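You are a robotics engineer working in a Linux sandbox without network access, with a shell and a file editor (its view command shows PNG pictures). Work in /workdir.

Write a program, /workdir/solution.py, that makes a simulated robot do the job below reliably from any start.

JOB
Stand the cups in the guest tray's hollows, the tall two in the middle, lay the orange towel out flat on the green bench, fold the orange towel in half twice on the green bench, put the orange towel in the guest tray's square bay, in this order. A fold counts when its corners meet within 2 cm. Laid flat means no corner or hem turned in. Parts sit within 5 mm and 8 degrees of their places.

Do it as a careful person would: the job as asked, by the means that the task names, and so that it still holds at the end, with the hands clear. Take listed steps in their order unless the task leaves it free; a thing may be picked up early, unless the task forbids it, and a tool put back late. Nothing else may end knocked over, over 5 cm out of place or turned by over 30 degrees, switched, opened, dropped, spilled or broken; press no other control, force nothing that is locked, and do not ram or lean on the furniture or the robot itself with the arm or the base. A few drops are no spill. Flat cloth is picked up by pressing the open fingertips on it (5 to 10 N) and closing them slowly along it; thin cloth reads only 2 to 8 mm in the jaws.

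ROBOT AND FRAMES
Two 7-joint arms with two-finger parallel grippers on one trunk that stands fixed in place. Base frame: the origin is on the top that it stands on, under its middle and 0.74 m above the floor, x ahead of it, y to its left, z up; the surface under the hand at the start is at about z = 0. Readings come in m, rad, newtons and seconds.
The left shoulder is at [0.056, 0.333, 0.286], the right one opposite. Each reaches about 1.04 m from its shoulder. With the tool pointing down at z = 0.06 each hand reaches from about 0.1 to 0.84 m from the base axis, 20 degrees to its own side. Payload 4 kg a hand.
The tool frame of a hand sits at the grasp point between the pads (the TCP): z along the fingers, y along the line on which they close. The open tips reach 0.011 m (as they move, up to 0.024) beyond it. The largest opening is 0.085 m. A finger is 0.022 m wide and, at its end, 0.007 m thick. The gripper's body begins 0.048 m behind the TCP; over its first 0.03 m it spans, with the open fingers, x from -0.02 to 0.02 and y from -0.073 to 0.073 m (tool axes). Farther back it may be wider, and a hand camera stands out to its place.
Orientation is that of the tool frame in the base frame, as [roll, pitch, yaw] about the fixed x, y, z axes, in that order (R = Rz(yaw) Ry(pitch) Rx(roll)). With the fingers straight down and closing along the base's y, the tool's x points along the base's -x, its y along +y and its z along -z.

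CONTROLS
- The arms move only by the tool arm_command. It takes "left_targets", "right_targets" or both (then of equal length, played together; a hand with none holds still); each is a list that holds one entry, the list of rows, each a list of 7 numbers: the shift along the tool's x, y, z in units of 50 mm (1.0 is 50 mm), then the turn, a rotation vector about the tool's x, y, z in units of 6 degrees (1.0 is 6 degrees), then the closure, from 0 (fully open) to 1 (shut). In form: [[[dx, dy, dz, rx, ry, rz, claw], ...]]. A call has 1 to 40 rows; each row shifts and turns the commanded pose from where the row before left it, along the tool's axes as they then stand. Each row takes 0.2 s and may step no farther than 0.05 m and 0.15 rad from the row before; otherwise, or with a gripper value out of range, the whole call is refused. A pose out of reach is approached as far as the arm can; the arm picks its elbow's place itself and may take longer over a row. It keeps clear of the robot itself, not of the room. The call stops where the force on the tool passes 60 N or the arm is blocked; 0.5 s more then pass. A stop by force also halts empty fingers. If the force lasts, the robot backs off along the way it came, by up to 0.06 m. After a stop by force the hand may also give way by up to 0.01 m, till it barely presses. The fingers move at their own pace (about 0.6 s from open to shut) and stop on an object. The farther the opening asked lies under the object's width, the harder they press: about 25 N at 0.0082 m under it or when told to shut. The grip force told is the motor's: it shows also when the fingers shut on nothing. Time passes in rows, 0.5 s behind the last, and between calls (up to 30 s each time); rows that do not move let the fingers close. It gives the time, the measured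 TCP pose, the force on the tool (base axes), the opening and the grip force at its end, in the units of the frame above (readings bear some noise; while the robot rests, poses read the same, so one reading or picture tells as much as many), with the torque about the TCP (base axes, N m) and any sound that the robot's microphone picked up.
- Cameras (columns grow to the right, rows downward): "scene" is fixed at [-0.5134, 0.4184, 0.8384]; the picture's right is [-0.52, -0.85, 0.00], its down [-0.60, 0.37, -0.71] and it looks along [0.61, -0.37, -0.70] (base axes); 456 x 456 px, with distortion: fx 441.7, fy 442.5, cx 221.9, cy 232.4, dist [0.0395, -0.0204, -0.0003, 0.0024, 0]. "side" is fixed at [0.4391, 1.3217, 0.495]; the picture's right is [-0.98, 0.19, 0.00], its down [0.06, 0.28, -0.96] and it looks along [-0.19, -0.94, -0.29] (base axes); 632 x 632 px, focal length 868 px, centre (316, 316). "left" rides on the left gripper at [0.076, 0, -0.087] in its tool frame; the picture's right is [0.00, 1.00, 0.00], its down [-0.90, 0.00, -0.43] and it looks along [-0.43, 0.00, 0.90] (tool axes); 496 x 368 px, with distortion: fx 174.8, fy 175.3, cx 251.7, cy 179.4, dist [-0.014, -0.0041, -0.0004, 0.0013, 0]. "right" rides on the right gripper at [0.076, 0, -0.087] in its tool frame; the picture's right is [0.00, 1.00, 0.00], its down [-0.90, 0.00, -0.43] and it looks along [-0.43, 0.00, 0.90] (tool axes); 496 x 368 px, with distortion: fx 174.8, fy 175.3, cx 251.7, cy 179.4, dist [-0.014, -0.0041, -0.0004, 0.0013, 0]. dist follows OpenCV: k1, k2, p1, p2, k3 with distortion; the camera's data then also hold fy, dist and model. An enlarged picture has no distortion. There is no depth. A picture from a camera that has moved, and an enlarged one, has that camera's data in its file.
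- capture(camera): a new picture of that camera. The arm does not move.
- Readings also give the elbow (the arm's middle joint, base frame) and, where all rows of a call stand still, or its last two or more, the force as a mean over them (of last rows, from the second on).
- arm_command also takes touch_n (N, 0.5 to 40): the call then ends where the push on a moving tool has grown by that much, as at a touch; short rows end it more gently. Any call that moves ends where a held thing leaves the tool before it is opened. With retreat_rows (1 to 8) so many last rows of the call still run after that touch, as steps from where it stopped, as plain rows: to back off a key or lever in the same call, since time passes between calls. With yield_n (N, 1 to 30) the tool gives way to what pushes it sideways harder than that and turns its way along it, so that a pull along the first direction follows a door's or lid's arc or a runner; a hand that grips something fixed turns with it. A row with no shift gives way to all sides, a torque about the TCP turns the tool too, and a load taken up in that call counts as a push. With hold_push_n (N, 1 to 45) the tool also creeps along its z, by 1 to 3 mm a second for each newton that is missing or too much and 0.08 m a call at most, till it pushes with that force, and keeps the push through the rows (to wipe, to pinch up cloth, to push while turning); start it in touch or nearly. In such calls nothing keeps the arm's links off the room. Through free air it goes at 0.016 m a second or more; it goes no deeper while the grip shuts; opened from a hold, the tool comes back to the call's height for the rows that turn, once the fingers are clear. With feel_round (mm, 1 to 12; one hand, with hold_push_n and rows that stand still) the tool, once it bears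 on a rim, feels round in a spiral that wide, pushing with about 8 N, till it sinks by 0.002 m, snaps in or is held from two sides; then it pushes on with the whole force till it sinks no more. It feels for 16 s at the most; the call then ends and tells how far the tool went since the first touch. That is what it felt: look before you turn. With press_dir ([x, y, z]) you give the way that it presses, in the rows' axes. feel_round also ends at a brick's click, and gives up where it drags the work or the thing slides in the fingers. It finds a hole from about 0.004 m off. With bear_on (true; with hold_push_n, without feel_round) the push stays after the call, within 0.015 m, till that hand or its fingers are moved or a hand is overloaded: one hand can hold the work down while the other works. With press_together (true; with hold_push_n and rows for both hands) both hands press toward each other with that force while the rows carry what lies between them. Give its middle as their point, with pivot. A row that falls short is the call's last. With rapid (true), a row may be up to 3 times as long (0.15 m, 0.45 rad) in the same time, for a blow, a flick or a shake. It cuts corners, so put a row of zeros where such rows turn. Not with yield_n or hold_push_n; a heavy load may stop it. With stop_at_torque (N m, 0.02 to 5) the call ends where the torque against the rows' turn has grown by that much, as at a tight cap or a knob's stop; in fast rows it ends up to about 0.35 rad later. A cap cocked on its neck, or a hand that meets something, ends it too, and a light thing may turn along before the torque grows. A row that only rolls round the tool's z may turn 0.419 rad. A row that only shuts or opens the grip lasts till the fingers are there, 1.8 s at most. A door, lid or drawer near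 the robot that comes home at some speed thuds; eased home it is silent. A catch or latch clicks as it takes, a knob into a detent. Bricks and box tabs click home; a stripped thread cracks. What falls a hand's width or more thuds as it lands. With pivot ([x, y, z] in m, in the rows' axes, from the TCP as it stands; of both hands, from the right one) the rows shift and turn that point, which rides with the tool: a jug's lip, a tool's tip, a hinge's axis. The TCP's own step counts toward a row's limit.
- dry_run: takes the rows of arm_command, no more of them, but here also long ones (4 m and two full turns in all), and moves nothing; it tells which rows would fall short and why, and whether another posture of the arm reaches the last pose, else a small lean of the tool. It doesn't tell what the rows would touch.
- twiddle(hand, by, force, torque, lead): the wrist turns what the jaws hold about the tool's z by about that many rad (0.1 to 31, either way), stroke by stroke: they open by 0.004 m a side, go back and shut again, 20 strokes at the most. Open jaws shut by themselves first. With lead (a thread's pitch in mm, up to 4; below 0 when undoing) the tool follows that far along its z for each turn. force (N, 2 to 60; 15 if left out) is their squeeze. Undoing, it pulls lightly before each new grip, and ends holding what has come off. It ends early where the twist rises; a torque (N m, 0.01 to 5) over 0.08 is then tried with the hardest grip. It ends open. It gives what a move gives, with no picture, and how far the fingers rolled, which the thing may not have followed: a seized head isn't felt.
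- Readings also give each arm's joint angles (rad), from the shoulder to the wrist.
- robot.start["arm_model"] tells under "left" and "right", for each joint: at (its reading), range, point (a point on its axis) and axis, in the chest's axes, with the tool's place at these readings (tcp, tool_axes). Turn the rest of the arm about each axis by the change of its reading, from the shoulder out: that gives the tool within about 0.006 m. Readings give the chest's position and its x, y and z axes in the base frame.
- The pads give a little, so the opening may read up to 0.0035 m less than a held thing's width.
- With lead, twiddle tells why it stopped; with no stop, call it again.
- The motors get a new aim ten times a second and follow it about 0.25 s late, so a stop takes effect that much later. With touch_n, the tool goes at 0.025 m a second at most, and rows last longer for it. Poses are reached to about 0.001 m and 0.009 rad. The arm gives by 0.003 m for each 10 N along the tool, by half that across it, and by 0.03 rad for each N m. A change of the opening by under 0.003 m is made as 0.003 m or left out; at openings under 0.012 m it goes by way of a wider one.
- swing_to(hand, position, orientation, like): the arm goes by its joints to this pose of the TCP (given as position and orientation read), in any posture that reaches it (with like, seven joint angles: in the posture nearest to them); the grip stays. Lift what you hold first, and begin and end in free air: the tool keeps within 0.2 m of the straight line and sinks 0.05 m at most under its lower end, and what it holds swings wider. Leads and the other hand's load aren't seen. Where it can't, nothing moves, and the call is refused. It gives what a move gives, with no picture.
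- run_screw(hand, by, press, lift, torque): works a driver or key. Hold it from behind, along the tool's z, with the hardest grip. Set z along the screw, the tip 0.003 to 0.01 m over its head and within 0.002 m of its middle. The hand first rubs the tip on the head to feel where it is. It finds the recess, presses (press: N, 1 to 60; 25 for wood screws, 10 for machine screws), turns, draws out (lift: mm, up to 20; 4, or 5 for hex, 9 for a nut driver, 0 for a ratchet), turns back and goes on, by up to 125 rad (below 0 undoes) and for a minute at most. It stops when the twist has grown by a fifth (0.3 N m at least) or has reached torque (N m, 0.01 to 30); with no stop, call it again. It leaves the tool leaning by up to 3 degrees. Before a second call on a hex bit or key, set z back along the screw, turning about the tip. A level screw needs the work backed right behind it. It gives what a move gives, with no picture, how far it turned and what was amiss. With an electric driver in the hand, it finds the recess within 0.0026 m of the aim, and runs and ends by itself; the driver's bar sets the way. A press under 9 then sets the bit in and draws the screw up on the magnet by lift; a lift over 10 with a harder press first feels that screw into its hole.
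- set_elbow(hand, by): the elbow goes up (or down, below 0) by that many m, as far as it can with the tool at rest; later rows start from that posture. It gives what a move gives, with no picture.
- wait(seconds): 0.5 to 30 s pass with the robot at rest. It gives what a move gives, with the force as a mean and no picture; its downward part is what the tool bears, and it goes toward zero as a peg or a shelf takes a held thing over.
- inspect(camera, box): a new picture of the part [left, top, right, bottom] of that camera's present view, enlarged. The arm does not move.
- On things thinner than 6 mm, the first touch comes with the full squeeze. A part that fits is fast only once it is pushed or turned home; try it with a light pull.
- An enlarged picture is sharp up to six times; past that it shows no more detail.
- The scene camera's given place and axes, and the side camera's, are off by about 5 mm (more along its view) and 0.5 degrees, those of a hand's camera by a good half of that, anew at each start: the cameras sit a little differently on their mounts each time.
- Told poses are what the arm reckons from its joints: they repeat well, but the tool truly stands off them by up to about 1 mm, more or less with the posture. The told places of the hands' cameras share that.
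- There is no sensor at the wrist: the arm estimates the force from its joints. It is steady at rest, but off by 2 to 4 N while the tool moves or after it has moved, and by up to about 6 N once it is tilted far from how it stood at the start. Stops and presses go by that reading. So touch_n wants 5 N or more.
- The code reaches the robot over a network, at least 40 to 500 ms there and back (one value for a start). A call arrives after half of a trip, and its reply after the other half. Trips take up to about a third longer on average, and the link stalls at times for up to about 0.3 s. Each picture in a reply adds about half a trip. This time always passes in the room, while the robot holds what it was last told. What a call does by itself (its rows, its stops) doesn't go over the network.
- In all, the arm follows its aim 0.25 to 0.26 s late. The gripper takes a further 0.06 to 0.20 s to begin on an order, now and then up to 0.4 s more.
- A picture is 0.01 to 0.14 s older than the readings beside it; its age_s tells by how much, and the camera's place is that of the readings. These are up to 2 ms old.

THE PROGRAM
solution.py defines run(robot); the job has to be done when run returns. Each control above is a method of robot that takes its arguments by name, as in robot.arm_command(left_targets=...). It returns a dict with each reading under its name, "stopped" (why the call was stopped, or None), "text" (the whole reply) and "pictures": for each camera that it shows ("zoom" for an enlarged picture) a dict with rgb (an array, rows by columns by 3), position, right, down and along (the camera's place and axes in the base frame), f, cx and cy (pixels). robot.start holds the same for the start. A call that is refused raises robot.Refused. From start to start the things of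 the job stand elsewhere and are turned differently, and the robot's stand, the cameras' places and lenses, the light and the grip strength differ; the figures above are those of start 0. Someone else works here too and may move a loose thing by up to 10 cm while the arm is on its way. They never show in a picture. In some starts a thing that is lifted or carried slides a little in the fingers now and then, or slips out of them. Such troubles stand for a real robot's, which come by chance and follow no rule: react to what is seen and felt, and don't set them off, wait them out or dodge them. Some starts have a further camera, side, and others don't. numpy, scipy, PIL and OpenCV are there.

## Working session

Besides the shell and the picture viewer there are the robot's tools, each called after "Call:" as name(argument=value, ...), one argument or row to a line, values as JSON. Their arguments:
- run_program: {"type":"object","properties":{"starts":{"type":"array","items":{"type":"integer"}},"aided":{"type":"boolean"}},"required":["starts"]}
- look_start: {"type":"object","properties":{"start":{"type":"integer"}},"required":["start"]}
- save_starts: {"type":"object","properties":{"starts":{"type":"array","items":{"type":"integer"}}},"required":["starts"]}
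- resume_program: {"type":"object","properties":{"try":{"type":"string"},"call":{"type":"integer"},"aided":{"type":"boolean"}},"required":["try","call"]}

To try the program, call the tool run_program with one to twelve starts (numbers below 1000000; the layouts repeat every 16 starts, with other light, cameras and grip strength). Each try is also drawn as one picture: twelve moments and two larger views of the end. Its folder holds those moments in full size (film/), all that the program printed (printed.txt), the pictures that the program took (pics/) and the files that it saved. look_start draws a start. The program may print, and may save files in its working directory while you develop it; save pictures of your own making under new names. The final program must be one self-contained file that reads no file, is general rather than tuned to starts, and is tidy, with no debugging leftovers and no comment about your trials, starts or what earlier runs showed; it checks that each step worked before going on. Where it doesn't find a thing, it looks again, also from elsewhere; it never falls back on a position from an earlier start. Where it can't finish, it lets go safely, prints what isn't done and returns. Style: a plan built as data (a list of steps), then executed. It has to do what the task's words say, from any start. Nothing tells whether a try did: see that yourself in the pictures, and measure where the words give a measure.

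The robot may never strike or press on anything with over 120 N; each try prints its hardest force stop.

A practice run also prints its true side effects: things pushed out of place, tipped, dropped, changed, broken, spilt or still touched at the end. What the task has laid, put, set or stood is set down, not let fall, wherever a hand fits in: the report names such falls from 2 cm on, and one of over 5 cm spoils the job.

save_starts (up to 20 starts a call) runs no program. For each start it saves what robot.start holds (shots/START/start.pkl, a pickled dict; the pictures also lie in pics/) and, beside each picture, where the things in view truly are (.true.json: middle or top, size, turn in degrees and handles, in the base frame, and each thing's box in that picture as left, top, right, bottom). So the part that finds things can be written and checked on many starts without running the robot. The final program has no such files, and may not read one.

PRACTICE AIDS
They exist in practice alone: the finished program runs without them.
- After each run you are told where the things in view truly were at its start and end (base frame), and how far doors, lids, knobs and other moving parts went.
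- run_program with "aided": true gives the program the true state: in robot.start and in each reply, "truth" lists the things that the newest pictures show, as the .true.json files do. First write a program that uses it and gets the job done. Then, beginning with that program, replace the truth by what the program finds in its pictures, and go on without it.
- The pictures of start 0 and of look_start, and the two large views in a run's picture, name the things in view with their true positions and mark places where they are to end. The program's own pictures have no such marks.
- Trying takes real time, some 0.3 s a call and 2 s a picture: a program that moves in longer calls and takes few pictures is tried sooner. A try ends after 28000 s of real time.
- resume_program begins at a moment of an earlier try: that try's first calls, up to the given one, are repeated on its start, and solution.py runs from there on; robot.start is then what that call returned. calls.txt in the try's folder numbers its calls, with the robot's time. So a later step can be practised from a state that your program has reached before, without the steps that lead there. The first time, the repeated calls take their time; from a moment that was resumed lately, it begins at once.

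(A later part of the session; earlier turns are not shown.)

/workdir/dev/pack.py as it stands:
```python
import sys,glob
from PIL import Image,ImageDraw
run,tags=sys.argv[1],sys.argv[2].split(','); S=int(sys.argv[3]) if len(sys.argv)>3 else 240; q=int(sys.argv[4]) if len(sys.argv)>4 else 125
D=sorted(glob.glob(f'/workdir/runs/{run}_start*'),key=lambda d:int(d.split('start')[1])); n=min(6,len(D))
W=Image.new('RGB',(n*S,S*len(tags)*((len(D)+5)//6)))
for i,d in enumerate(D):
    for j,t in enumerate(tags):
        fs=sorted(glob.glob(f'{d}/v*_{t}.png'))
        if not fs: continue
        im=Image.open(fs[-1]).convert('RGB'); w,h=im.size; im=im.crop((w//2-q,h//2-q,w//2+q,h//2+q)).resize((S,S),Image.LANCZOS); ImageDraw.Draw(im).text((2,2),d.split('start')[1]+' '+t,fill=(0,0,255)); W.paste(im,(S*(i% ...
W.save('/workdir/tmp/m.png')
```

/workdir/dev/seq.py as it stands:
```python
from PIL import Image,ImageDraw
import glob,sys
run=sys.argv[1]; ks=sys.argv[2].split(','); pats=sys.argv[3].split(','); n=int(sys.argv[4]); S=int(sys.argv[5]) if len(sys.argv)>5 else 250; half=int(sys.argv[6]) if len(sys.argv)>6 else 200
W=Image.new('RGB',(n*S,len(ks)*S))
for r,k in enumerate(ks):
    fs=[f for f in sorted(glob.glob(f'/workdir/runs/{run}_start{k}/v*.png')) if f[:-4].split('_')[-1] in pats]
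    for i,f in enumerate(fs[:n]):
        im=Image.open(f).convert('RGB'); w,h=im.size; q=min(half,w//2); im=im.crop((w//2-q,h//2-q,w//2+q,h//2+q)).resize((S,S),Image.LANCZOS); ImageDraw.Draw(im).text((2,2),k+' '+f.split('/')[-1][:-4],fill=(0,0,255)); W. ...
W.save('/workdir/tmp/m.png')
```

Call:
run_program(
  starts=[0,1,2,3,4,5,6,7,8,9,10,11],
  aided=true,
)

```text
start 0: the program ran to its end; ended at 297 s after 93 calls; force stops 0; side effects: none; picture: runs/022_start0/film.png
truly, at the start (base frame, m): low tasting cup middle [0.213, 0.237, 0.014], turned -147.0 degrees; tall aroma cup middle [0.025, 0.18, 0.025], turned -79.0 degrees; tall aroma cup middle [0.1, 0.132, 0.025], turned 3.0 degrees; low tasting cup middle [0.183, 0.085, 0.014], turned -44.0 degrees; orange towel middle [0.408, -0.195, 0.019], its own corners [[0.423, -0.109, 0.002], [0.378, -0.175, 0.001], [0.329, -0.248, 0.001], [0.531, -0.185, 0.01]], 24% lying open; green bench top [0.345, -0.195, 0.0], turned -90.0 degrees; guest tray's square bay top [0.452, 0.23, 0.006], turned -90.0 degrees; guest tray middle [0.42, 0.23, 0.009], turned -90.0 degrees; red tape gun middle [0.254, 0.552, 0.029], turned 5.0 degrees
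truly, at the end (base frame, m): low tasting cup middle [0.213, 0.237, 0.014], turned -147.0 degrees; tall aroma cup middle [0.025, 0.18, 0.025], turned -79.0 degrees; tall aroma cup middle [0.1, 0.132, 0.025], turned 3.0 degrees; low tasting cup middle [0.183, 0.085, 0.014], turned -44.0 degrees; orange towel middle [0.434, -0.087, 0.002], its own corners [[0.309, -0.222, 0.002], [0.565, -0.224, 0.003], [0.569, 0.044, 0.006], [0.344, 0.019, 0.001]], 95% lying open; green bench top [0.345, -0.195, 0.0], turned -90.0 degrees; guest tray's square bay top [0.452, 0.23, 0.006], turned -90.0 degrees; folded teal t-shirt middle [0.33, -0.61, 0.031], turned -89.0 degrees; folded teal t-shirt middle [0.34, -0.606, 0.01], turned -91.0 degrees; teal t-shirt middle [0.629, -0.624, 0.032], its own corners (two of the hem, then the upper outer ends) [[0.611, -0.685, 0.007], [0.605, -0.625, 0.006], [0.609, -0.542, 0.006], [0.662, -0.693, 0.006]], the middle of its top edge [0.649, -0.57, 0.011], 22% lying open; bamboo basket middle [0.62, -0.63, 0.03], turned -90.0 degrees
truly, parts that move: brown carton right top flap turns from 90 (shut) to 0 (open) degrees: -0 at the start, -0 to -0 on the way, -0 at the end; brown carton back top flap turns from 90 (shut) to 0 (open) degrees: 0 at the start, 0 to 0 on the way, 0 at the end; brown carton right wall turns from 90 (shut) to 0 (open) degrees: 2 at the start, 2 to 2 on the way, 2 at the end; brown carton back wall turns from 90 (shut) to 0 (open) degrees: 178 at the start, 178 to 178 on the way, 178 at the end

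start 1: the program ran to its end; ended at 233 s after 74 calls; force stops 0; side effects: none; picture: runs/022_start1/film.png
truly, at the start (base frame, m): low tasting cup middle [0.133, 0.248, 0.014], turned -149.0 degrees; tall aroma cup middle [0.181, -0.034, 0.025], turned 55.0 degrees; tall aroma cup middle [0.242, 0.065, 0.025], turned -85.0 degrees; low tasting cup middle [0.092, 0.129, 0.014], turned 173.0 degrees; orange towel middle [0.336, -0.192, 0.019], its own corners [[0.345, -0.106, 0.002], [0.309, -0.172, 0.001], [0.254, -0.239, 0.002], [0.456, -0.179, 0.016]], 23% lying open; green bench top [0.345, -0.195, 0.0], turned -90.0 degrees; guest tray's square bay top [0.452, 0.23, 0.006], turned -90.0 degrees; guest tray middle [0.42, 0.23, 0.009], turned -90.0 degrees; red tape gun middle [0.254, 0.552, 0.029], turned 5.0 degrees
truly, at the end (base frame, m): low tasting cup middle [0.133, 0.248, 0.014], turned -149.0 degrees; tall aroma cup middle [0.181, -0.034, 0.025], turned 55.0 degrees; tall aroma cup middle [0.242, 0.065, 0.025], turned -85.0 degrees; low tasting cup middle [0.092, 0.129, 0.014], turned 173.0 degrees; orange towel middle [0.453, 0.234, 0.012], its own corners [[0.526, 0.182, 0.02], [0.517, 0.185, 0.022], [0.524, 0.17, 0.009], [0.512, 0.173, 0.022]], 26% lying open; green bench top [0.345, -0.195, 0.0], turned -90.0 degrees; guest tray's square bay top [0.452, 0.23, 0.006], turned -90.0 degrees; folded teal t-shirt middle [0.33, -0.61, 0.031], turned -89.0 degrees; folded teal t-shirt middle [0.34, -0.606, 0.01], turned -91.0 degrees; guest tray middle [0.42, 0.23, 0.009], turned -90.0 degrees; teal t-shirt middle [0.629, -0.624, 0.032], its own corners (two of the hem, then the upper outer ends) [[0.611, -0.685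, 0.007], [0.605, -0.625, 0.006], [0.609, -0.542, 0.006], [0.662, -0.693, 0.006]], the middle of its top edge [0.649, -0.57, 0.011], 22% lying open; bamboo basket middle [0.62, -0.63, 0.03], turned -90.0 degrees; red tape gun middle [0.254, 0.552, 0.029], turned 5.0 degrees
truly, parts that move: brown carton right top flap turns from 90 (shut) to 0 (open) degrees: -0 at the start, -0 to -0 on the way, -0 at the end; brown carton back top flap turns from 90 (shut) to 0 (open) degrees: 0 at the start, 0 to 0 on the way, 0 at the end; brown carton right wall turns from 90 (shut) to 0 (open) degrees: 2 at the start, 2 to 2 on the way, 2 at the end; brown carton back wall turns from 90 (shut) to 0 (open) degrees: 178 at the start, 178 to 178 on the way, 178 at the end

start 2: the program ran to its end; ended at 171 s after 51 calls; force stops 0; side effects: none; picture: runs/022_start2/film.png
truly, at the start (base frame, m): low tasting cup middle [0.198, 0.125, 0.014], turned -149.0 degrees; tall aroma cup middle [0.091, 0.174, 0.025], turned 32.0 degrees; tall aroma cup middle [0.287, 0.072, 0.025], turned 93.0 degrees; low tasting cup middle [0.204, 0.282, 0.014], turned 76.0 degrees; orange towel middle [0.385, -0.156, 0.018], its own corners [[0.338, -0.055, 0.001], [0.353, -0.145, 0.001], [0.357, -0.294, 0.002], [0.469, -0.095, 0.021]], 23% lying open; green bench top [0.345, -0.195, 0.0], turned -90.0 degrees; guest tray's square bay top [0.452, 0.23, 0.006], turned -90.0 degrees; guest tray middle [0.42, 0.23, 0.009], turned -90.0 degrees; red tape gun middle [0.254, 0.552, 0.029], turned 5.0 degrees
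truly, at the end (base frame, m): low tasting cup middle [0.198, 0.125, 0.014], turned -149.0 degrees; tall aroma cup middle [0.091, 0.174, 0.025], turned 32.0 degrees; tall aroma cup middle [0.287, 0.072, 0.025], turned 93.0 degrees; low tasting cup middle [0.204, 0.282, 0.014], turned 76.0 degrees; orange towel middle [0.528, -0.148, 0.006], its own corners [[0.606, -0.205, 0.001], [0.598, -0.204, 0.014], [0.598, -0.205, 0.008], [0.556, -0.167, 0.008]], 26% lying open; green bench top [0.345, -0.195, 0.0], turned -90.0 degrees; guest tray's square bay top [0.452, 0.23, 0.006], turned -90.0 degrees; folded teal t-shirt middle [0.33, -0.61, 0.031], turned -89.0 degrees; folded teal t-shirt middle [0.34, -0.606, 0.01], turned -91.0 degrees; teal t-shirt middle [0.629, -0.624, 0.032], its own corners (two of the hem, then the upper outer ends) [[0.611, -0.685, 0.007], [0.605, -0.625, 0.006], [0.609, -0.542, 0.006], [0.662, -0.693, 0.006]], the middle of its top edge [0.649, -0.57, 0.011], 22% lying open; bamboo basket middle [0.62, -0.63, 0.03], turned -90.0 degrees
failed

start 3: the program ran to its end; ended at 154 s after 50 calls; force stops 0; side effects: none; picture: runs/022_start3/film.png
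truly, at the start (base frame, m): low tasting cup middle [0.157, 0.306, 0.014], turned 104.0 degrees; tall aroma cup middle [0.23, 0.166, 0.025], turned 24.0 degrees; tall aroma cup middle [0.235, 0.059, 0.025], turned -28.0 degrees; low tasting cup middle [0.072, 0.091, 0.014], turned -93.0 degrees; orange towel middle [0.428, -0.257, 0.017], its own corners [[0.43, -0.169, 0.003], [0.402, -0.239, 0.001], [0.343, -0.33, 0.004], [0.536, -0.221, 0.013]], 25% lying open; green bench top [0.345, -0.195, 0.0], turned -90.0 degrees; guest tray's square bay top [0.452, 0.23, 0.006], turned -90.0 degrees; guest tray middle [0.42, 0.23, 0.009], turned -90.0 degrees; red tape gun middle [0.253, 0.552, 0.029], turned 5.0 degrees; leaflet middle [0.603, 0.775, 0.133], turned -90.0 degrees
truly, at the end (base frame, m): low tasting cup middle [0.157, 0.306, 0.014], turned 104.0 degrees; tall aroma cup middle [0.23, 0.166, 0.025], turned 24.0 degrees; tall aroma cup middle [0.235, 0.059, 0.025], turned -28.0 degrees; low tasting cup middle [0.072, 0.091, 0.014], turned -93.0 degrees; orange towel middle [0.45, 0.232, 0.012], its own corners [[0.513, 0.166, 0.012], [0.509, 0.165, 0.01], [0.517, 0.168, 0.007], [0.51, 0.164, 0.017]], 25% lying open; green bench top [0.345, -0.195, 0.0], turned -90.0 degrees; guest tray's square bay top [0.452, 0.23, 0.006], turned -90.0 degrees; folded teal t-shirt middle [0.33, -0.61, 0.031], turned -89.0 degrees; folded teal t-shirt middle [0.34, -0.606, 0.01], turned -91.0 degrees; guest tray middle [0.42, 0.23, 0.009], turned -90.0 degrees; teal t-shirt middle [0.629, -0.624, 0.032], its own corners (two of the hem, then the upper outer ends) [[0.611, -0.685, 0.007], [0.606, -0.625, 0.006], [0.609, -0.542, 0.006], [0.662, -0.693, 0.006]], the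 middle of its top edge [0.649, -0.57, 0.011], 22% lying open; bamboo basket middle [0.62, -0.63, 0.03], turned -90.0 degrees; red tape gun middle [0.253, 0.552, 0.029], turned 5.0 degrees

start 4: the program ran to its end; ended at 160 s after 53 calls; force stops 0; side effects: none; picture: runs/022_start4/film.png
truly, at the start (base frame, m): low tasting cup middle [0.155, 0.342, 0.014], turned 88.0 degrees; tall aroma cup middle [0.181, 0.006, 0.025], turned 109.0 degrees; tall aroma cup middle [0.198, 0.269, 0.025], turned -162.0 degrees; low tasting cup middle [0.084, 0.056, 0.014], turned 172.0 degrees; orange towel middle [0.407, -0.25, 0.018], its own corners [[0.402, -0.143, 0.001], [0.374, -0.229, 0.001], [0.336, -0.345, 0.019], [0.503, -0.209, 0.019]], 24% lying open; green bench top [0.345, -0.195, 0.0], turned -90.0 degrees; guest tray's square bay top [0.452, 0.23, 0.006], turned -90.0 degrees; guest tray middle [0.42, 0.23, 0.009], turned -90.0 degrees; red tape gun middle [0.253, 0.552, 0.029], turned 5.0 degrees
truly, at the end (base frame, m): low tasting cup middle [0.155, 0.342, 0.014], turned 88.0 degrees; tall aroma cup middle [0.181, 0.006, 0.025], turned 109.0 degrees; tall aroma cup middle [0.198, 0.269, 0.025], turned -162.0 degrees; low tasting cup middle [0.084, 0.056, 0.014], turned 172.0 degrees; orange towel middle [0.453, 0.239, 0.011], its own corners [[0.524, 0.18, 0.012], [0.521, 0.17, 0.011], [0.519, 0.177, 0.007], [0.51, 0.18, 0.02]], 26% lying open; green bench top [0.345, -0.195, 0.0], turned -90.0 degrees; guest tray's square bay top [0.452, 0.23, 0.006], turned -90.0 degrees; folded teal t-shirt middle [0.33, -0.61, 0.031], turned -89.0 degrees; folded teal t-shirt middle [0.34, -0.606, 0.01], turned -91.0 degrees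; guest tray middle [0.42, 0.23, 0.009], turned -90.0 degrees; teal t-shirt middle [0.629, -0.624, 0.032], its own corners (two of the hem, then the upper outer ends) [[0.611, -0.685, 0.007], [0.606, -0.625, 0.006], [0.609, -0.542, 0.006], [0.662, -0.693, 0.006]], the middle of its top edge [0.649, -0.57, 0.011], 22% lying open; bamboo basket middle [0.62, -0.63, 0.03], turned -90.0 degrees; red tape gun middle [0.253, 0.552, 0.029], turned 5.0 degrees

start 5: the program ran to its end; ended at 210 s after 67 calls; force stops 0; side effects: none; picture: runs/022_start5/film.png
truly, at the start (base frame, m): low tasting cup middle [0.167, 0.231, 0.014], turned -67.0 degrees; tall aroma cup middle [0.241, 0.295, 0.025], turned -156.0 degrees; tall aroma cup middle [0.087, 0.063, 0.025], turned 104.0 degrees; low tasting cup middle [0.18, 0.015, 0.014], turned -177.0 degrees; orange towel middle [0.436, -0.2, 0.017], its own corners [[0.408, -0.12, 0.002], [0.406, -0.193, 0.001], [0.377, -0.263, 0.002], [0.547, -0.145, 0.017]], 24% lying open; green bench top [0.345, -0.195, 0.0], turned -90.0 degrees; guest tray's square bay top [0.452, 0.23, 0.006], turned -90.0 degrees; guest tray middle [0.42, 0.23, 0.009], turned -90.0 degrees; red tape gun middle [0.253, 0.552, 0.029], turned 5.0 degrees
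truly, at the end (base frame, m): low tasting cup middle [0.167, 0.231, 0.014], turned -67.0 degrees; tall aroma cup middle [0.241, 0.295, 0.025], turned -156.0 degrees; tall aroma cup middle [0.087, 0.063, 0.025], turned 104.0 degrees; low tasting cup middle [0.18, 0.015, 0.014], turned -177.0 degrees; orange towel middle [0.528, -0.154, 0.004], its own corners [[0.599, -0.214, 0.001], [0.597, -0.209, 0.02], [0.599, -0.208, 0.007], [0.594, -0.216, 0.002]], 26% lying open; green bench top [0.345, -0.195, 0.0], turned -90.0 degrees; guest tray's square bay top [0.452, 0.23, 0.006], turned -90.0 degrees; folded teal t-shirt middle [0.33, -0.61, 0.031], turned -89.0 degrees; folded teal t-shirt middle [0.34, -0.606, 0.01], turned -91.0 degrees; teal t-shirt middle [0.629, -0.624, 0.032], its own corners (two of the hem, then the upper outer ends) [[0.611, -0.685, 0.007], [0.606, -0.625, 0.006], [0.609, -0.542, 0.006], [0.662, -0.693, 0.006]], the middle of its top edge [0.649, -0.57, 0.011], 22% lying open; bamboo basket middle [0.62, -0.63, 0.03], turned -90.0 degrees
failed

start 6: the program ran to its end; ended at 142 s after 50 calls; force stops 0; side effects: none; picture: runs/022_start6/film.png
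truly, at the start (base frame, m): low tasting cup middle [0.107, -0.014, 0.014], turned 161.0 degrees; tall aroma cup middle [0.186, 0.227, 0.025], turned 178.0 degrees; tall aroma cup middle [0.198, 0.129, 0.025], turned 159.0 degrees; low tasting cup middle [0.073, 0.232, 0.014], turned -43.0 degrees; orange towel middle [0.369, -0.172, 0.018], its own corners [[0.337, -0.09, 0.007], [0.342, -0.167, 0.001], [0.315, -0.268, 0.002], [0.453, -0.103, 0.011]], 24% lying open; green bench top [0.295, -0.195, 0.0], turned -90.0 degrees; guest tray's square bay top [0.402, 0.23, 0.006], turned -90.0 degrees; guest tray middle [0.37, 0.23, 0.009], turned -90.0 degrees
truly, at the end (base frame, m): low tasting cup middle [0.107, -0.014, 0.014], turned 161.0 degrees; tall aroma cup middle [0.186, 0.227, 0.025], turned 178.0 degrees; tall aroma cup middle [0.198, 0.129, 0.025], turned 159.0 degrees; low tasting cup middle [0.073, 0.232, 0.014], turned -43.0 degrees; orange towel middle [0.407, 0.24, 0.012], its own corners [[0.476, 0.186, 0.017], [0.48, 0.176, 0.018], [0.483, 0.175, 0.007], [0.472, 0.197, 0.021]], 26% lying open; green bench top [0.295, -0.195, 0.0], turned -90.0 degrees; guest tray's square bay top [0.402, 0.23, 0.006], turned -90.0 degrees; guest tray middle [0.37, 0.23, 0.009], turned -90.0 degrees; folded teal t-shirt middle [0.28, -0.61, 0.031], turned -89.0 degrees; folded teal t-shirt middle [0.29, -0.606, 0.01], turned -91.0 degrees; teal t-shirt middle [0.579, -0.624, 0.032], its own corners (two of the hem, then the upper outer ends) [[0.561, -0.685, 0.007], [0.555, -0.625, 0.006], [0.559, -0.542, 0.006], [0.612, -0.693, 0.006]], the middle of its top edge [0.599, -0.57, 0.011], 22% lying open; bamboo basket middle [0.57, -0.63, 0.03], turned -90.0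 degrees; red tape gun middle [0.204, 0.552, 0.029], turned 5.0 degrees

start 7: the program ran to its end; ended at 132 s after 43 calls; force stops 0; side effects: none; picture: runs/022_start7/film.png
truly, at the start (base frame, m): low tasting cup middle [0.118, 0.148, 0.014], turned 64.0 degrees; tall aroma cup middle [0.139, 0.065, 0.025], turned -74.0 degrees; tall aroma cup middle [0.193, 0.358, 0.025], turned 88.0 degrees; low tasting cup middle [0.233, 0.195, 0.014], turned 130.0 degrees; orange towel middle [0.408, -0.29, 0.015], its own corners [[0.433, -0.204, 0.003], [0.386, -0.268, 0.001], [0.307, -0.343, 0.002], [0.514, -0.266, 0.001]], 25% lying open; green bench top [0.345, -0.195, 0.0], turned -90.0 degrees; guest tray's square bay top [0.452, 0.23, 0.006], turned -90.0 degrees; guest tray middle [0.42, 0.23, 0.009], turned -90.0 degrees; red tape gun middle [0.253, 0.552, 0.029], turned 5.0 degrees
truly, at the end (base frame, m): low tasting cup middle [0.118, 0.148, 0.014], turned 64.0 degrees; tall aroma cup middle [0.139, 0.065, 0.025], turned -74.0 degrees; tall aroma cup middle [0.193, 0.358, 0.025], turned 88.0 degrees; low tasting cup middle [0.233, 0.195, 0.014], turned 130.0 degrees; orange towel middle [0.521, -0.17, 0.006], its own corners [[0.592, -0.224, 0.007], [0.58, -0.238, 0.008], [0.587, -0.235, 0.004], [0.578, -0.217, 0.028]], 26% lying open; green bench top [0.345, -0.195, 0.0], turned -90.0 degrees; guest tray's square bay top [0.452, 0.23, 0.006], turned -90.0 degrees; folded teal t-shirt middle [0.33, -0.61, 0.031], turned -89.0 degrees; folded teal t-shirt middle [0.34, -0.606, 0.01], turned -91.0 degrees; teal t-shirt middle [0.629, -0.624, 0.032], its own corners (two of the hem, then the upper outer ends) [[0.611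, -0.685, 0.007], [0.606, -0.625, 0.006], [0.609, -0.542, 0.006], [0.662, -0.693, 0.006]], the middle of its top edge [0.649, -0.57, 0.011], 22% lying open; bamboo basket middle [0.62, -0.63, 0.03], turned -90.0 degrees
failed

start 8: the program ran to its end; ended at 304 s after 100 calls; force stops 0; side effects: none; picture: runs/022_start8/film.png
truly, at the start (base frame, m): low tasting cup middle [0.143, 0.087, 0.014], turned -16.0 degrees; tall aroma cup middle [0.12, 0.219, 0.025], turned -80.0 degrees; tall aroma cup middle [0.179, -0.005, 0.025], turned 155.0 degrees; low tasting cup middle [0.161, 0.307, 0.014], turned 129.0 degrees; orange towel middle [0.356, -0.185, 0.018], its own corners [[0.305, -0.062, 0.001], [0.328, -0.16, 0.001], [0.296, -0.224, 0.001], [0.478, -0.173, 0.006]], 25% lying open; green bench top [0.345, -0.195, 0.0], turned -90.0 degrees; guest tray's square bay top [0.452, 0.23, 0.006], turned -90.0 degrees; guest tray middle [0.42, 0.23, 0.009], turned -90.0 degrees; red tape gun middle [0.254, 0.552, 0.029], turned 5.0 degrees
truly, at the end (base frame, m): low tasting cup middle [0.143, 0.087, 0.014], turned -16.0 degrees; tall aroma cup middle [0.12, 0.219, 0.025], turned -80.0 degrees; tall aroma cup middle [0.179, -0.005, 0.025], turned 155.0 degrees; low tasting cup middle [0.161, 0.307, 0.014], turned 129.0 degrees; orange towel middle [0.442, -0.076, 0.002], its own corners [[0.321, -0.22, 0.001], [0.582, -0.193, 0.001], [0.573, 0.069, 0.002], [0.305, 0.038, 0.001]], 95% lying open; green bench top [0.345, -0.195, 0.0], turned -90.0 degrees; guest tray's square bay top [0.452, 0.23, 0.006], turned -90.0 degrees; folded teal t-shirt middle [0.33, -0.61, 0.031], turned -89.0 degrees; folded teal t-shirt middle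 [0.34, -0.606, 0.01], turned -91.0 degrees; teal t-shirt middle [0.629, -0.624, 0.032], its own corners (two of the hem, then the upper outer ends) [[0.611, -0.685, 0.007], [0.605, -0.625, 0.006], [0.609, -0.542, 0.006], [0.662, -0.693, 0.006]], the middle of its top edge [0.649, -0.57, 0.011], 22% lying open; bamboo basket middle [0.62, -0.63, 0.03], turned -90.0 degrees
truly, parts that move: brown carton right top flap turns from 90 (shut) to 0 (open) degrees: -0 at the start, -0 to -0 on the way, -0 at the end; brown carton back top flap turns from 90 (shut) to 0 (open) degrees: 0 at the start, 0 to 0 on the way, 0 at the end; brown carton right wall turns from 90 (shut) to 0 (open) degrees: 2 at the start, 2 to 2 on the way, 2 at the end; brown carton back wall turns from 90 (shut) to 0 (open) degrees: 178 at the start, 178 to 178 on the way, 178 at the end

start 9: the program ran to its end; ended at 307 s after 100 calls; force stops 0; side effects: none; picture: runs/022_start9/film.png
truly, at the start (base frame, m): low tasting cup middle [0.191, 0.261, 0.014], turned -74.0 degrees; tall aroma cup middle [0.0, 0.462, 0.025], turned 96.0 degrees; tall aroma cup middle [0.106, 0.231, 0.025], turned -10.0 degrees; low tasting cup middle [0.168, 0.39, 0.014], turned 50.0 degrees; orange towel middle [0.414, -0.021, 0.017], its own corners [[0.418, 0.065, 0.002], [0.388, -0.004, 0.001], [0.332, -0.101, 0.004], [0.522, 0.005, 0.018]], 23% lying open; green bench top [0.295, -0.045, 0.0], turned -90.0 degrees; guest tray's square bay top [0.402, 0.38, 0.006], turned -90.0 degrees; red tape gun middle [0.204, 0.702, 0.029], turned 5.0 degrees; guest tray middle [0.37, 0.38, 0.009], turned -90.0 degrees; leaflet middle [0.554, 0.925, 0.133], turned -90.0 degrees
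truly, at the end (base frame, m): low tasting cup middle [0.191, 0.261, 0.014], turned -74.0 degrees; tall aroma cup middle [0.0, 0.462, 0.025], turned 96.0 degrees; tall aroma cup middle [0.106, 0.231, 0.025], turned -10.0 degrees; low tasting cup middle [0.168, 0.39, 0.014], turned 50.0 degrees; orange towel middle [0.382, -0.007, 0.012], its own corners [[0.537, 0.0, 0.001], [0.368, 0.022, 0.003], [0.218, -0.072, 0.009], [0.4, 0.016, 0.001]], 36% lying open; green bench top [0.295, -0.045, 0.0], turned -90.0 degrees; guest tray's square bay top [0.402, 0.38, 0.006], turned -90.0 degrees; folded teal t-shirt middle [0.28, -0.46, 0.031], turned -89.0 degrees; folded teal t-shirt middle [0.29, -0.456, 0.01], turned -91.0 degrees; teal t-shirt middle [0.579, -0.474, 0.032], its own corners (two of the hem, then the upper outer ends) [[0.561, -0.535, 0.007], [0.555, -0.475, 0.006], [0.559, -0.392, 0.006], [0.612, -0.543, 0.006]], the middle of its top edge [0.599, -0.42, 0.011], 22% lying open; bamboo basket middle [0.57, -0.48, 0.03], turned -90.0 degrees

start 10: the program ran to its end; ended at 146 s after 51 calls; force stops 0; side effects: none; picture: runs/022_start10/film.png
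truly, at the start (base frame, m): low tasting cup middle [0.24, 0.305, 0.014], turned 94.0 degrees; tall aroma cup middle [0.233, 0.245, 0.025], turned -179.0 degrees; tall aroma cup middle [0.215, 0.121, 0.025], turned -152.0 degrees; low tasting cup middle [0.048, 0.151, 0.014], turned 37.0 degrees; orange towel middle [0.375, -0.149, 0.015], its own corners [[0.401, -0.065, 0.002], [0.353, -0.127, 0.001], [0.272, -0.215, 0.001], [0.48, -0.139, 0.002]], 24% lying open; green bench top [0.345, -0.195, 0.0], turned -90.0 degrees; guest tray's square bay top [0.452, 0.23, 0.006], turned -90.0 degrees; guest tray middle [0.42, 0.23, 0.009], turned -90.0 degrees
truly, at the end (base frame, m): low tasting cup middle [0.24, 0.305, 0.014], turned 94.0 degrees; tall aroma cup middle [0.233, 0.245, 0.025], turned -179.0 degrees; tall aroma cup middle [0.215, 0.121, 0.025], turned -152.0 degrees; low tasting cup middle [0.048, 0.151, 0.014], turned 37.0 degrees; orange towel middle [0.455, 0.244, 0.012], its own corners [[0.52, 0.173, 0.015], [0.515, 0.183, 0.011], [0.516, 0.18, 0.01], [0.526, 0.183, 0.018]], 26% lying open; green bench top [0.345, -0.195, 0.0], turned -90.0 degrees; guest tray's square bay top [0.452, 0.23, 0.006], turned -90.0 degrees; folded teal t-shirt middle [0.33, -0.61, 0.031], turned -89.0 degrees; folded teal t-shirt middle [0.34, -0.606, 0.01], turned -91.0 degrees; guest tray middle [0.42, 0.23, 0.009], turned -90.0 degrees; teal t-shirt middle [0.629, -0.624, 0.032], its own corners (two of the hem, then the upper outer ends) [[0.611, -0.685, 0.007], [0.605, -0.625, 0.006], [0.609, -0.542, 0.006], [0.662, -0.693, 0.006]], the middle of its top edge [0.649, -0.57, 0.011], 22% lying open; bamboo basket middle [0.62, -0.63, 0.03], turned -90.0 degrees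; red tape gun middle [0.254, 0.552, 0.029], turned 5.0 degrees

start 11: the program ran to its end; ended at 233 s after 73 calls; force stops 0; side effects: none; picture: runs/022_start11/film.png
truly, at the start (base frame, m): low tasting cup middle [0.223, 0.268, 0.014], turned 44.0 degrees; tall aroma cup middle [0.183, 0.14, 0.025], turned 34.0 degrees; tall aroma cup middle [0.124, 0.246, 0.025], turned -144.0 degrees; low tasting cup middle [0.176, 0.352, 0.014], turned 161.0 degrees; orange towel middle [0.395, -0.206, 0.016], its own corners [[0.389, -0.121, 0.002], [0.363, -0.194, 0.001], [0.32, -0.302, 0.004], [0.495, -0.159, 0.002]], 25% lying open; green bench top [0.345, -0.145, 0.0], turned -90.0 degrees; guest tray's square bay top [0.452, 0.28, 0.006], turned -90.0 degrees; guest tray middle [0.42, 0.28, 0.009], turned -90.0 degrees; red tape gun middle [0.254, 0.602, 0.029], turned 5.0 degrees
truly, at the end (base frame, m): low tasting cup middle [0.223, 0.268, 0.014], turned 44.0 degrees; tall aroma cup middle [0.183, 0.14, 0.025], turned 34.0 degrees; tall aroma cup middle [0.124, 0.246, 0.025], turned -144.0 degrees; low tasting cup middle [0.176, 0.352, 0.014], turned 161.0 degrees; orange towel middle [0.448, 0.285, 0.011], its own corners [[0.481, 0.214, 0.011], [0.503, 0.212, 0.011], [0.507, 0.209, 0.007], [0.503, 0.219, 0.02]], 25% lying open; green bench top [0.345, -0.145, 0.0], turned -90.0 degrees; guest tray's square bay top [0.452, 0.28, 0.006], turned -90.0 degrees; folded teal t-shirt middle [0.33, -0.56, 0.031], turned -89.0 degrees; folded teal t-shirt middle [0.34, -0.556, 0.01], turned -91.0 degrees; guest tray middle [0.42, 0.28, 0.009], turned -90.0 degrees; teal t-shirt middle [0.629, -0.574, 0.032], its own corners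 (two of the hem, then the upper outer ends) [[0.611, -0.635, 0.007], [0.605, -0.575, 0.006], [0.609, -0.492, 0.006], [0.662, -0.643, 0.006]], the middle of its top edge [0.649, -0.52, 0.011], 22% lying open; bamboo basket middle [0.62, -0.58, 0.03], turned -90.0 degrees; red tape gun middle [0.254, 0.602, 0.029], turned 5.0 degrees
```

```bash
cd /workdir && python3 dev/sum9.py 022 && python3 dev/pack.py 022 fold1,fold2,bay 240 150
```

```text
0: A177(L20,c38,0.24) H6.6/0.0 A19(L0,c20,0.27) H3.1/2.0 A615(L228,c17,0.81) H2.3/2.0 A698(L242,c10,0.92) H2.3/2.0 A698(L230,c8,0.93) H2.3/2.3 A725(L254,c14,0.96) H2.3/2.3 A739(L256,c12,0.99) hangout H0.0 A741(L259,c9,0.99) H2.3/2.0 A716(L247,c26,0.95) H2.3/2.3 A721(L240,c31,0.95)
1: A17(L43,c14,0.23) hangout H3.3 A265(L122,c44,0.36) H3.0/3.7 A311(L45,c24,0.43) H4.1/1.9 A572(L165,c56,0.74) H2.2/2.2 A75(L264,c8,0.99) 
    VAR 0.17 H2.2/2.2 laid=61 opened=18 1=14(z15) H8.9 laid=80 opened=72 2=13(z26) lack4 H3.0 pinched=17 laid=18 opened=17 bay=17(z30) BAY [0.001, 0.004]
2: A163(L62,c21,0.23) H3.6/1.5 A582(L226,c4,0.75) H2.4/1.5 A667(L234,c12,0.84) H2.4/2.8 A759(L269,c6,0.98) 
    VAR 0.23 H1.5/2.4 laid=79 opened=90 1=67(z19) H4.8 laid=63 opened=64 !!<run_path>.Trouble: an arm did not get to its pose :: 0.232] F[0.8,0.9,-0.3] w0.0853 g0.0 ez0.70 q[-0.4,0.2,0.0,1.9,-0.0,1.0,-1.2]  {'left hand out of reach, approached as far as the arm can': 'row 19 (row 19: joint 4 at its end (1 is at the shoulder); short by 0.008 m and 0.0 rad)'}
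3: A184(L65,c20,0.25) H3.6/2.4 A593(L216,c13,0.78) H2.0/2.4 A746(L267,c6,0.98) 
    VAR 0.11 H2.4/2.4 laid=59 opened=55 1=27(z23) H3.6 laid=67 opened=9 2=14(z21) lack7 H7.6 pinched=12 laid=8 opened=9 bay=9(z31) BAY [-0.002, 0.002]
4: A181(L62,c51,0.24) H2.4/1.9 A592(L216,c9,0.79) H1.9/2.4 A743(L266,c5,0.98) 
    VAR 0.17 H2.4/2.4 laid=58 opened=61 1=26(z21) H2.9 laid=68 opened=33 2=15(z21) lack5 H4.3 pinched=14 laid=14 opened=15 bay=15(z34) BAY [0.001, 0.009]
5: A173(L43,c12,0.24) H4.0/2.7 A521(L202,c4,0.69) H8.8/2.3 A613(L196,c15,0.82) H2.3/2.7 A739(L259,c6,0.99) H2.7/2.3 A744(L262,c6,0.99) 
    VAR 0.23 H2.3/2.3 laid=73 opened=87 1=8(z16) H8.8 laid=69 opened=19 !!<run_path>.Trouble: an arm did not get to its pose :: 9,0.231] F[1.7,-0.1,1.6] w0.0848 g0.1 ez0.70 q[-0.3,0.2,0.2,1.9,-0.0,1.0,-1.1]  {'left hand out of reach, approached as far as the arm can': 'row 1 (row 1: joint 4 at its end (1 is at the shoulder); short by 0.021 m and 0.0 rad)'}
6: A164(L62,c11,0.24) H6.8/2.4 A6(L224,c8,0.81) H2.4/2.4 A726(L264,c4,0.98) 
    VAR 0.11 H2.7/2.4 laid=59 opened=24 1=10(z20) H8.0 laid=62 opened=28 2=14(z18) lack6 H3.6 pinched=19 laid=25 opened=25 bay=25(z35) BAY [0.005, 0.01]
7: A189(L56,c20,0.25) H3.6/2.4 A541(L198,c8,0.71) H1.6/2.4 A735(L264,c9,0.96) 
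    VAR 0.17 H2.4/2.8 laid=66 opened=52 1=15(z20) H3.2 laid=71 opened=75 !!<run_path>.Trouble: an arm did not get to its pose :: 0.2301] F[3.0,-0.8,-0.1] w0.0852 g0.1 ez0.70 q[-0.4,0.2,0.1,1.9,-0.0,1.0,-1.1]  {'left hand out of reach, approached as far as the arm can': 'row 1 (row 1: joint 4 at its end (1 is at the shoulder); short by 0.021 m and 0.0 rad)'}
8: A182(L16,c7,0.25) H2.3/3.5 A271(L86,c23,0.38) H3.1/2.7 A288(L118,c22,0.4) H2.7/2.3 A56(L217,c8,0.74) H2.0/2.3 A624(L234,c18,0.83) H2.0/2.3 A651(L231,c13,0.87) H2.3/2.3 A668(L239,c9,0.88) H2.7/2.3 A693(L233,c22,0.93) hangout H0.0 A708(L245,c17,0.95) H2.3/2.3 A709(L244,c15,0.95)
9: A164(L52,c50,0.23) H3.6/1.3 A213(L91,c35,0.3) H4.0/2.3 A436(L70,c36,0.57) H2.3/2.6 A599(L210,c21,0.77) H2.0/2.3 A66(L228,c16,0.88) H2.3/2.0 A721(L252,c14,0.95) H2.3/2.3 A73(L250,c15,0.97) H2.3/2.3 A736(L253,c15,0.99) H2.3/2.3 A724(L252,c16,0.96) hangout H1.3 A257(L113,c93,0.36)
10: A171(L6,c65,0.24) H4.0/2.0 A542(L198,c9,0.73) H2.5/2.5 A734(L265,c5,0.98) 
    VAR 0.17 H2.5/2.5 laid=63 opened=22 1=11(z27) H5.3 laid=64 opened=19 2=11(z24) lack4 H6.7 pinched=11 laid=12 opened=12 bay=12(z29) BAY [0.003, 0.014]
11: A183(L38,c21,0.25) H3.2/2.0 A506(L138,c37,0.65) H2.3/2.0 A73(L238,c30,0.94) H2.3/2.0 A728(L247,c22,0.94) H2.3/2.3 A768(L272,c5,0.98) 
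    VAR 0.23 H2.3/2.3 laid=78 opened=20 1=8(z16) H2.3 laid=50 opened=22 2=26(z22) lack6 H3.2 pinched=23 laid=26 opened=26 bay=26(z28) BAY [-0.004, 0.005]
```

View /workdir/tmp/m.png

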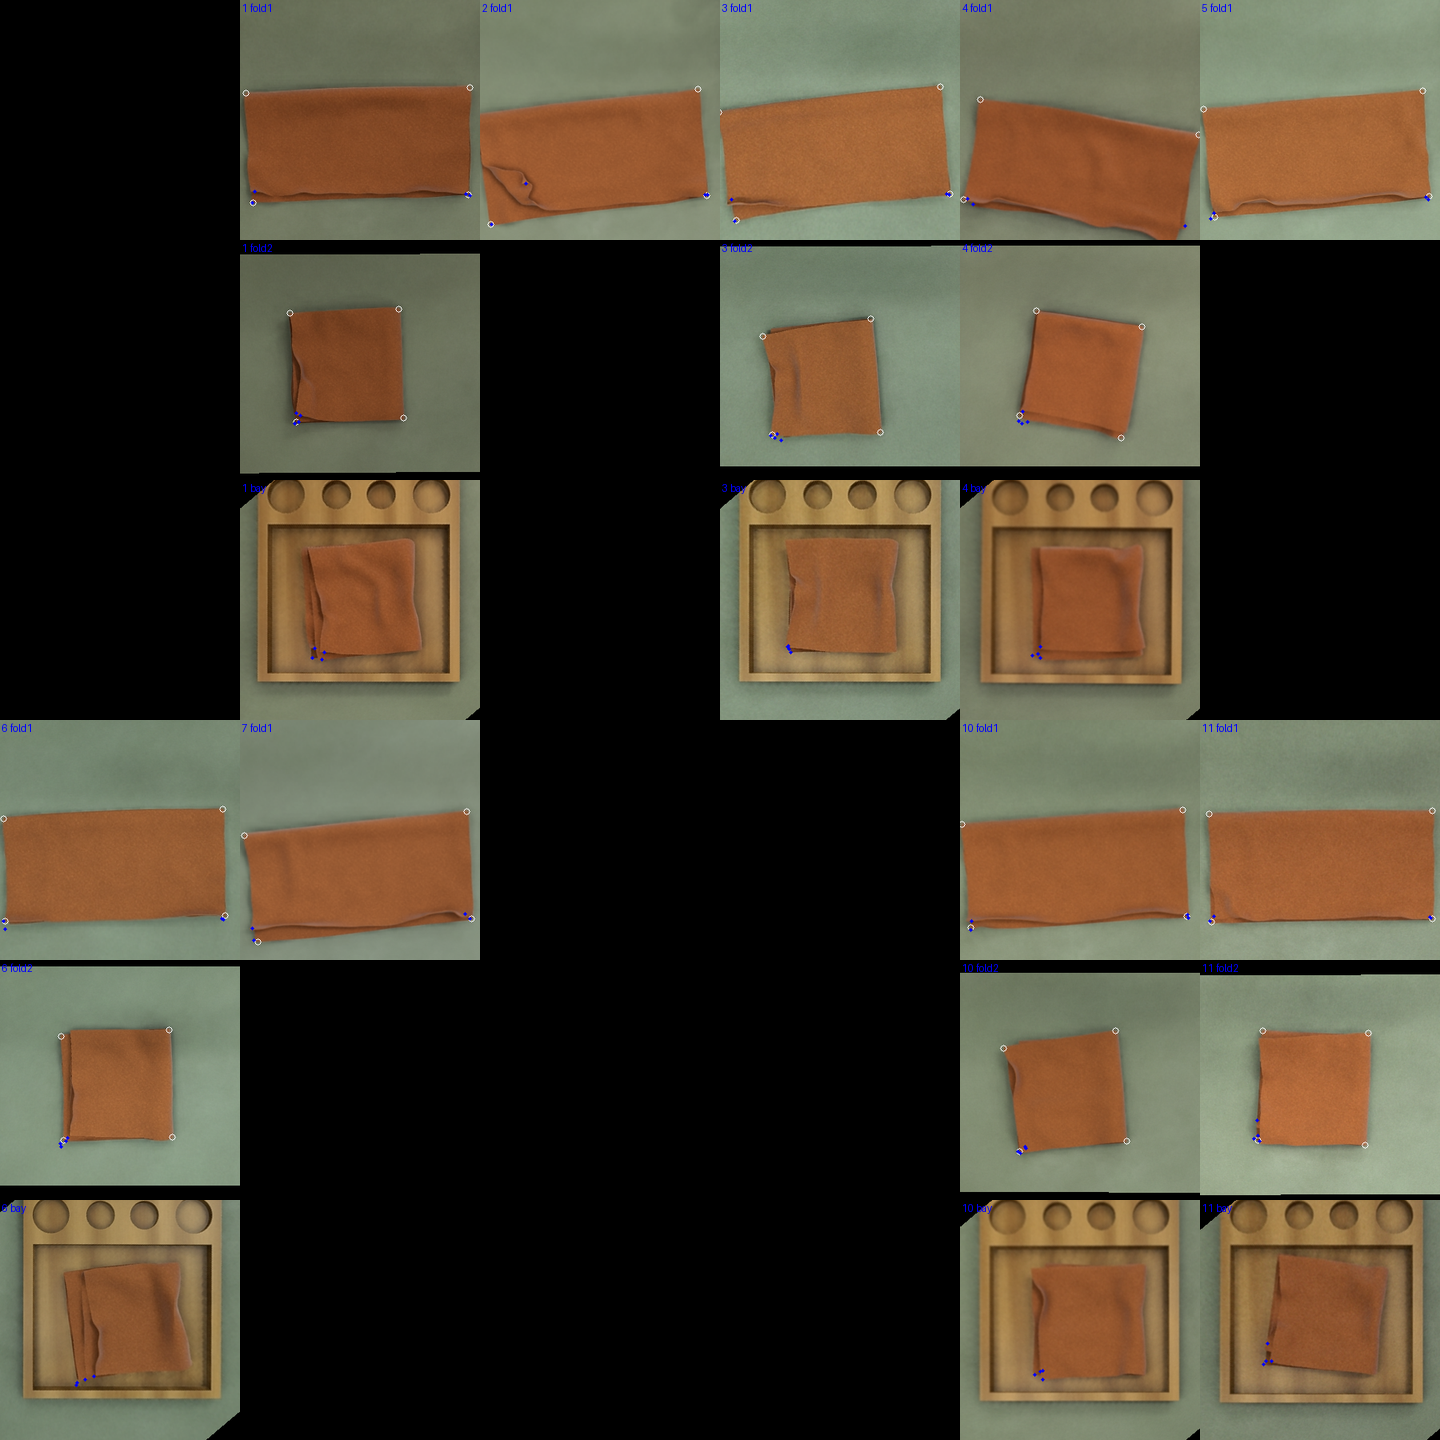

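```bash
cd /workdir && python3 dev/seq.py 022 0,8,9,11,5,2 plan 9 210 190; for k in 0 8 9 11; do echo == $k; grep -E "^(EDGE|SPAN)" runs/022_start$k/log.txt | cut -c1-12 | tr '\n' ' '; done
```

```text
== 0
EDGE False 0 EDGE False 0 SPAN 0.1846 EDGE True 0. EDGE True 0. EDGE True 0. EDGE False 0 SPAN 0.1993 EDGE True 0. EDGE False 0 SPAN 0.1844 == 8
EDGE False 0 SPAN 0.2509 EDGE False 0 SPAN 0.1891 EDGE False 0 SPAN 0.1658 EDGE False 0 SPAN 0.2156 EDGE False 0 SPAN 0.1756 EDGE True 0. EDGE False 0 SPAN 0.1872 EDGE False 0 SPAN 0.2186 == 9
EDGE False 0 EDGE False 0 SPAN 0.2208 EDGE False 0 SPAN 0.1951 EDGE False 0 SPAN 0.185 EDGE False 0 SPAN 0.2019 EDGE False 0 SPAN 0.2022 EDGE True 0. EDGE True 0. == 11
EDGE False 0 SPAN 0.2023 EDGE False 0 SPAN 0.1852 EDGE True 0. EDGE True 0. 
```

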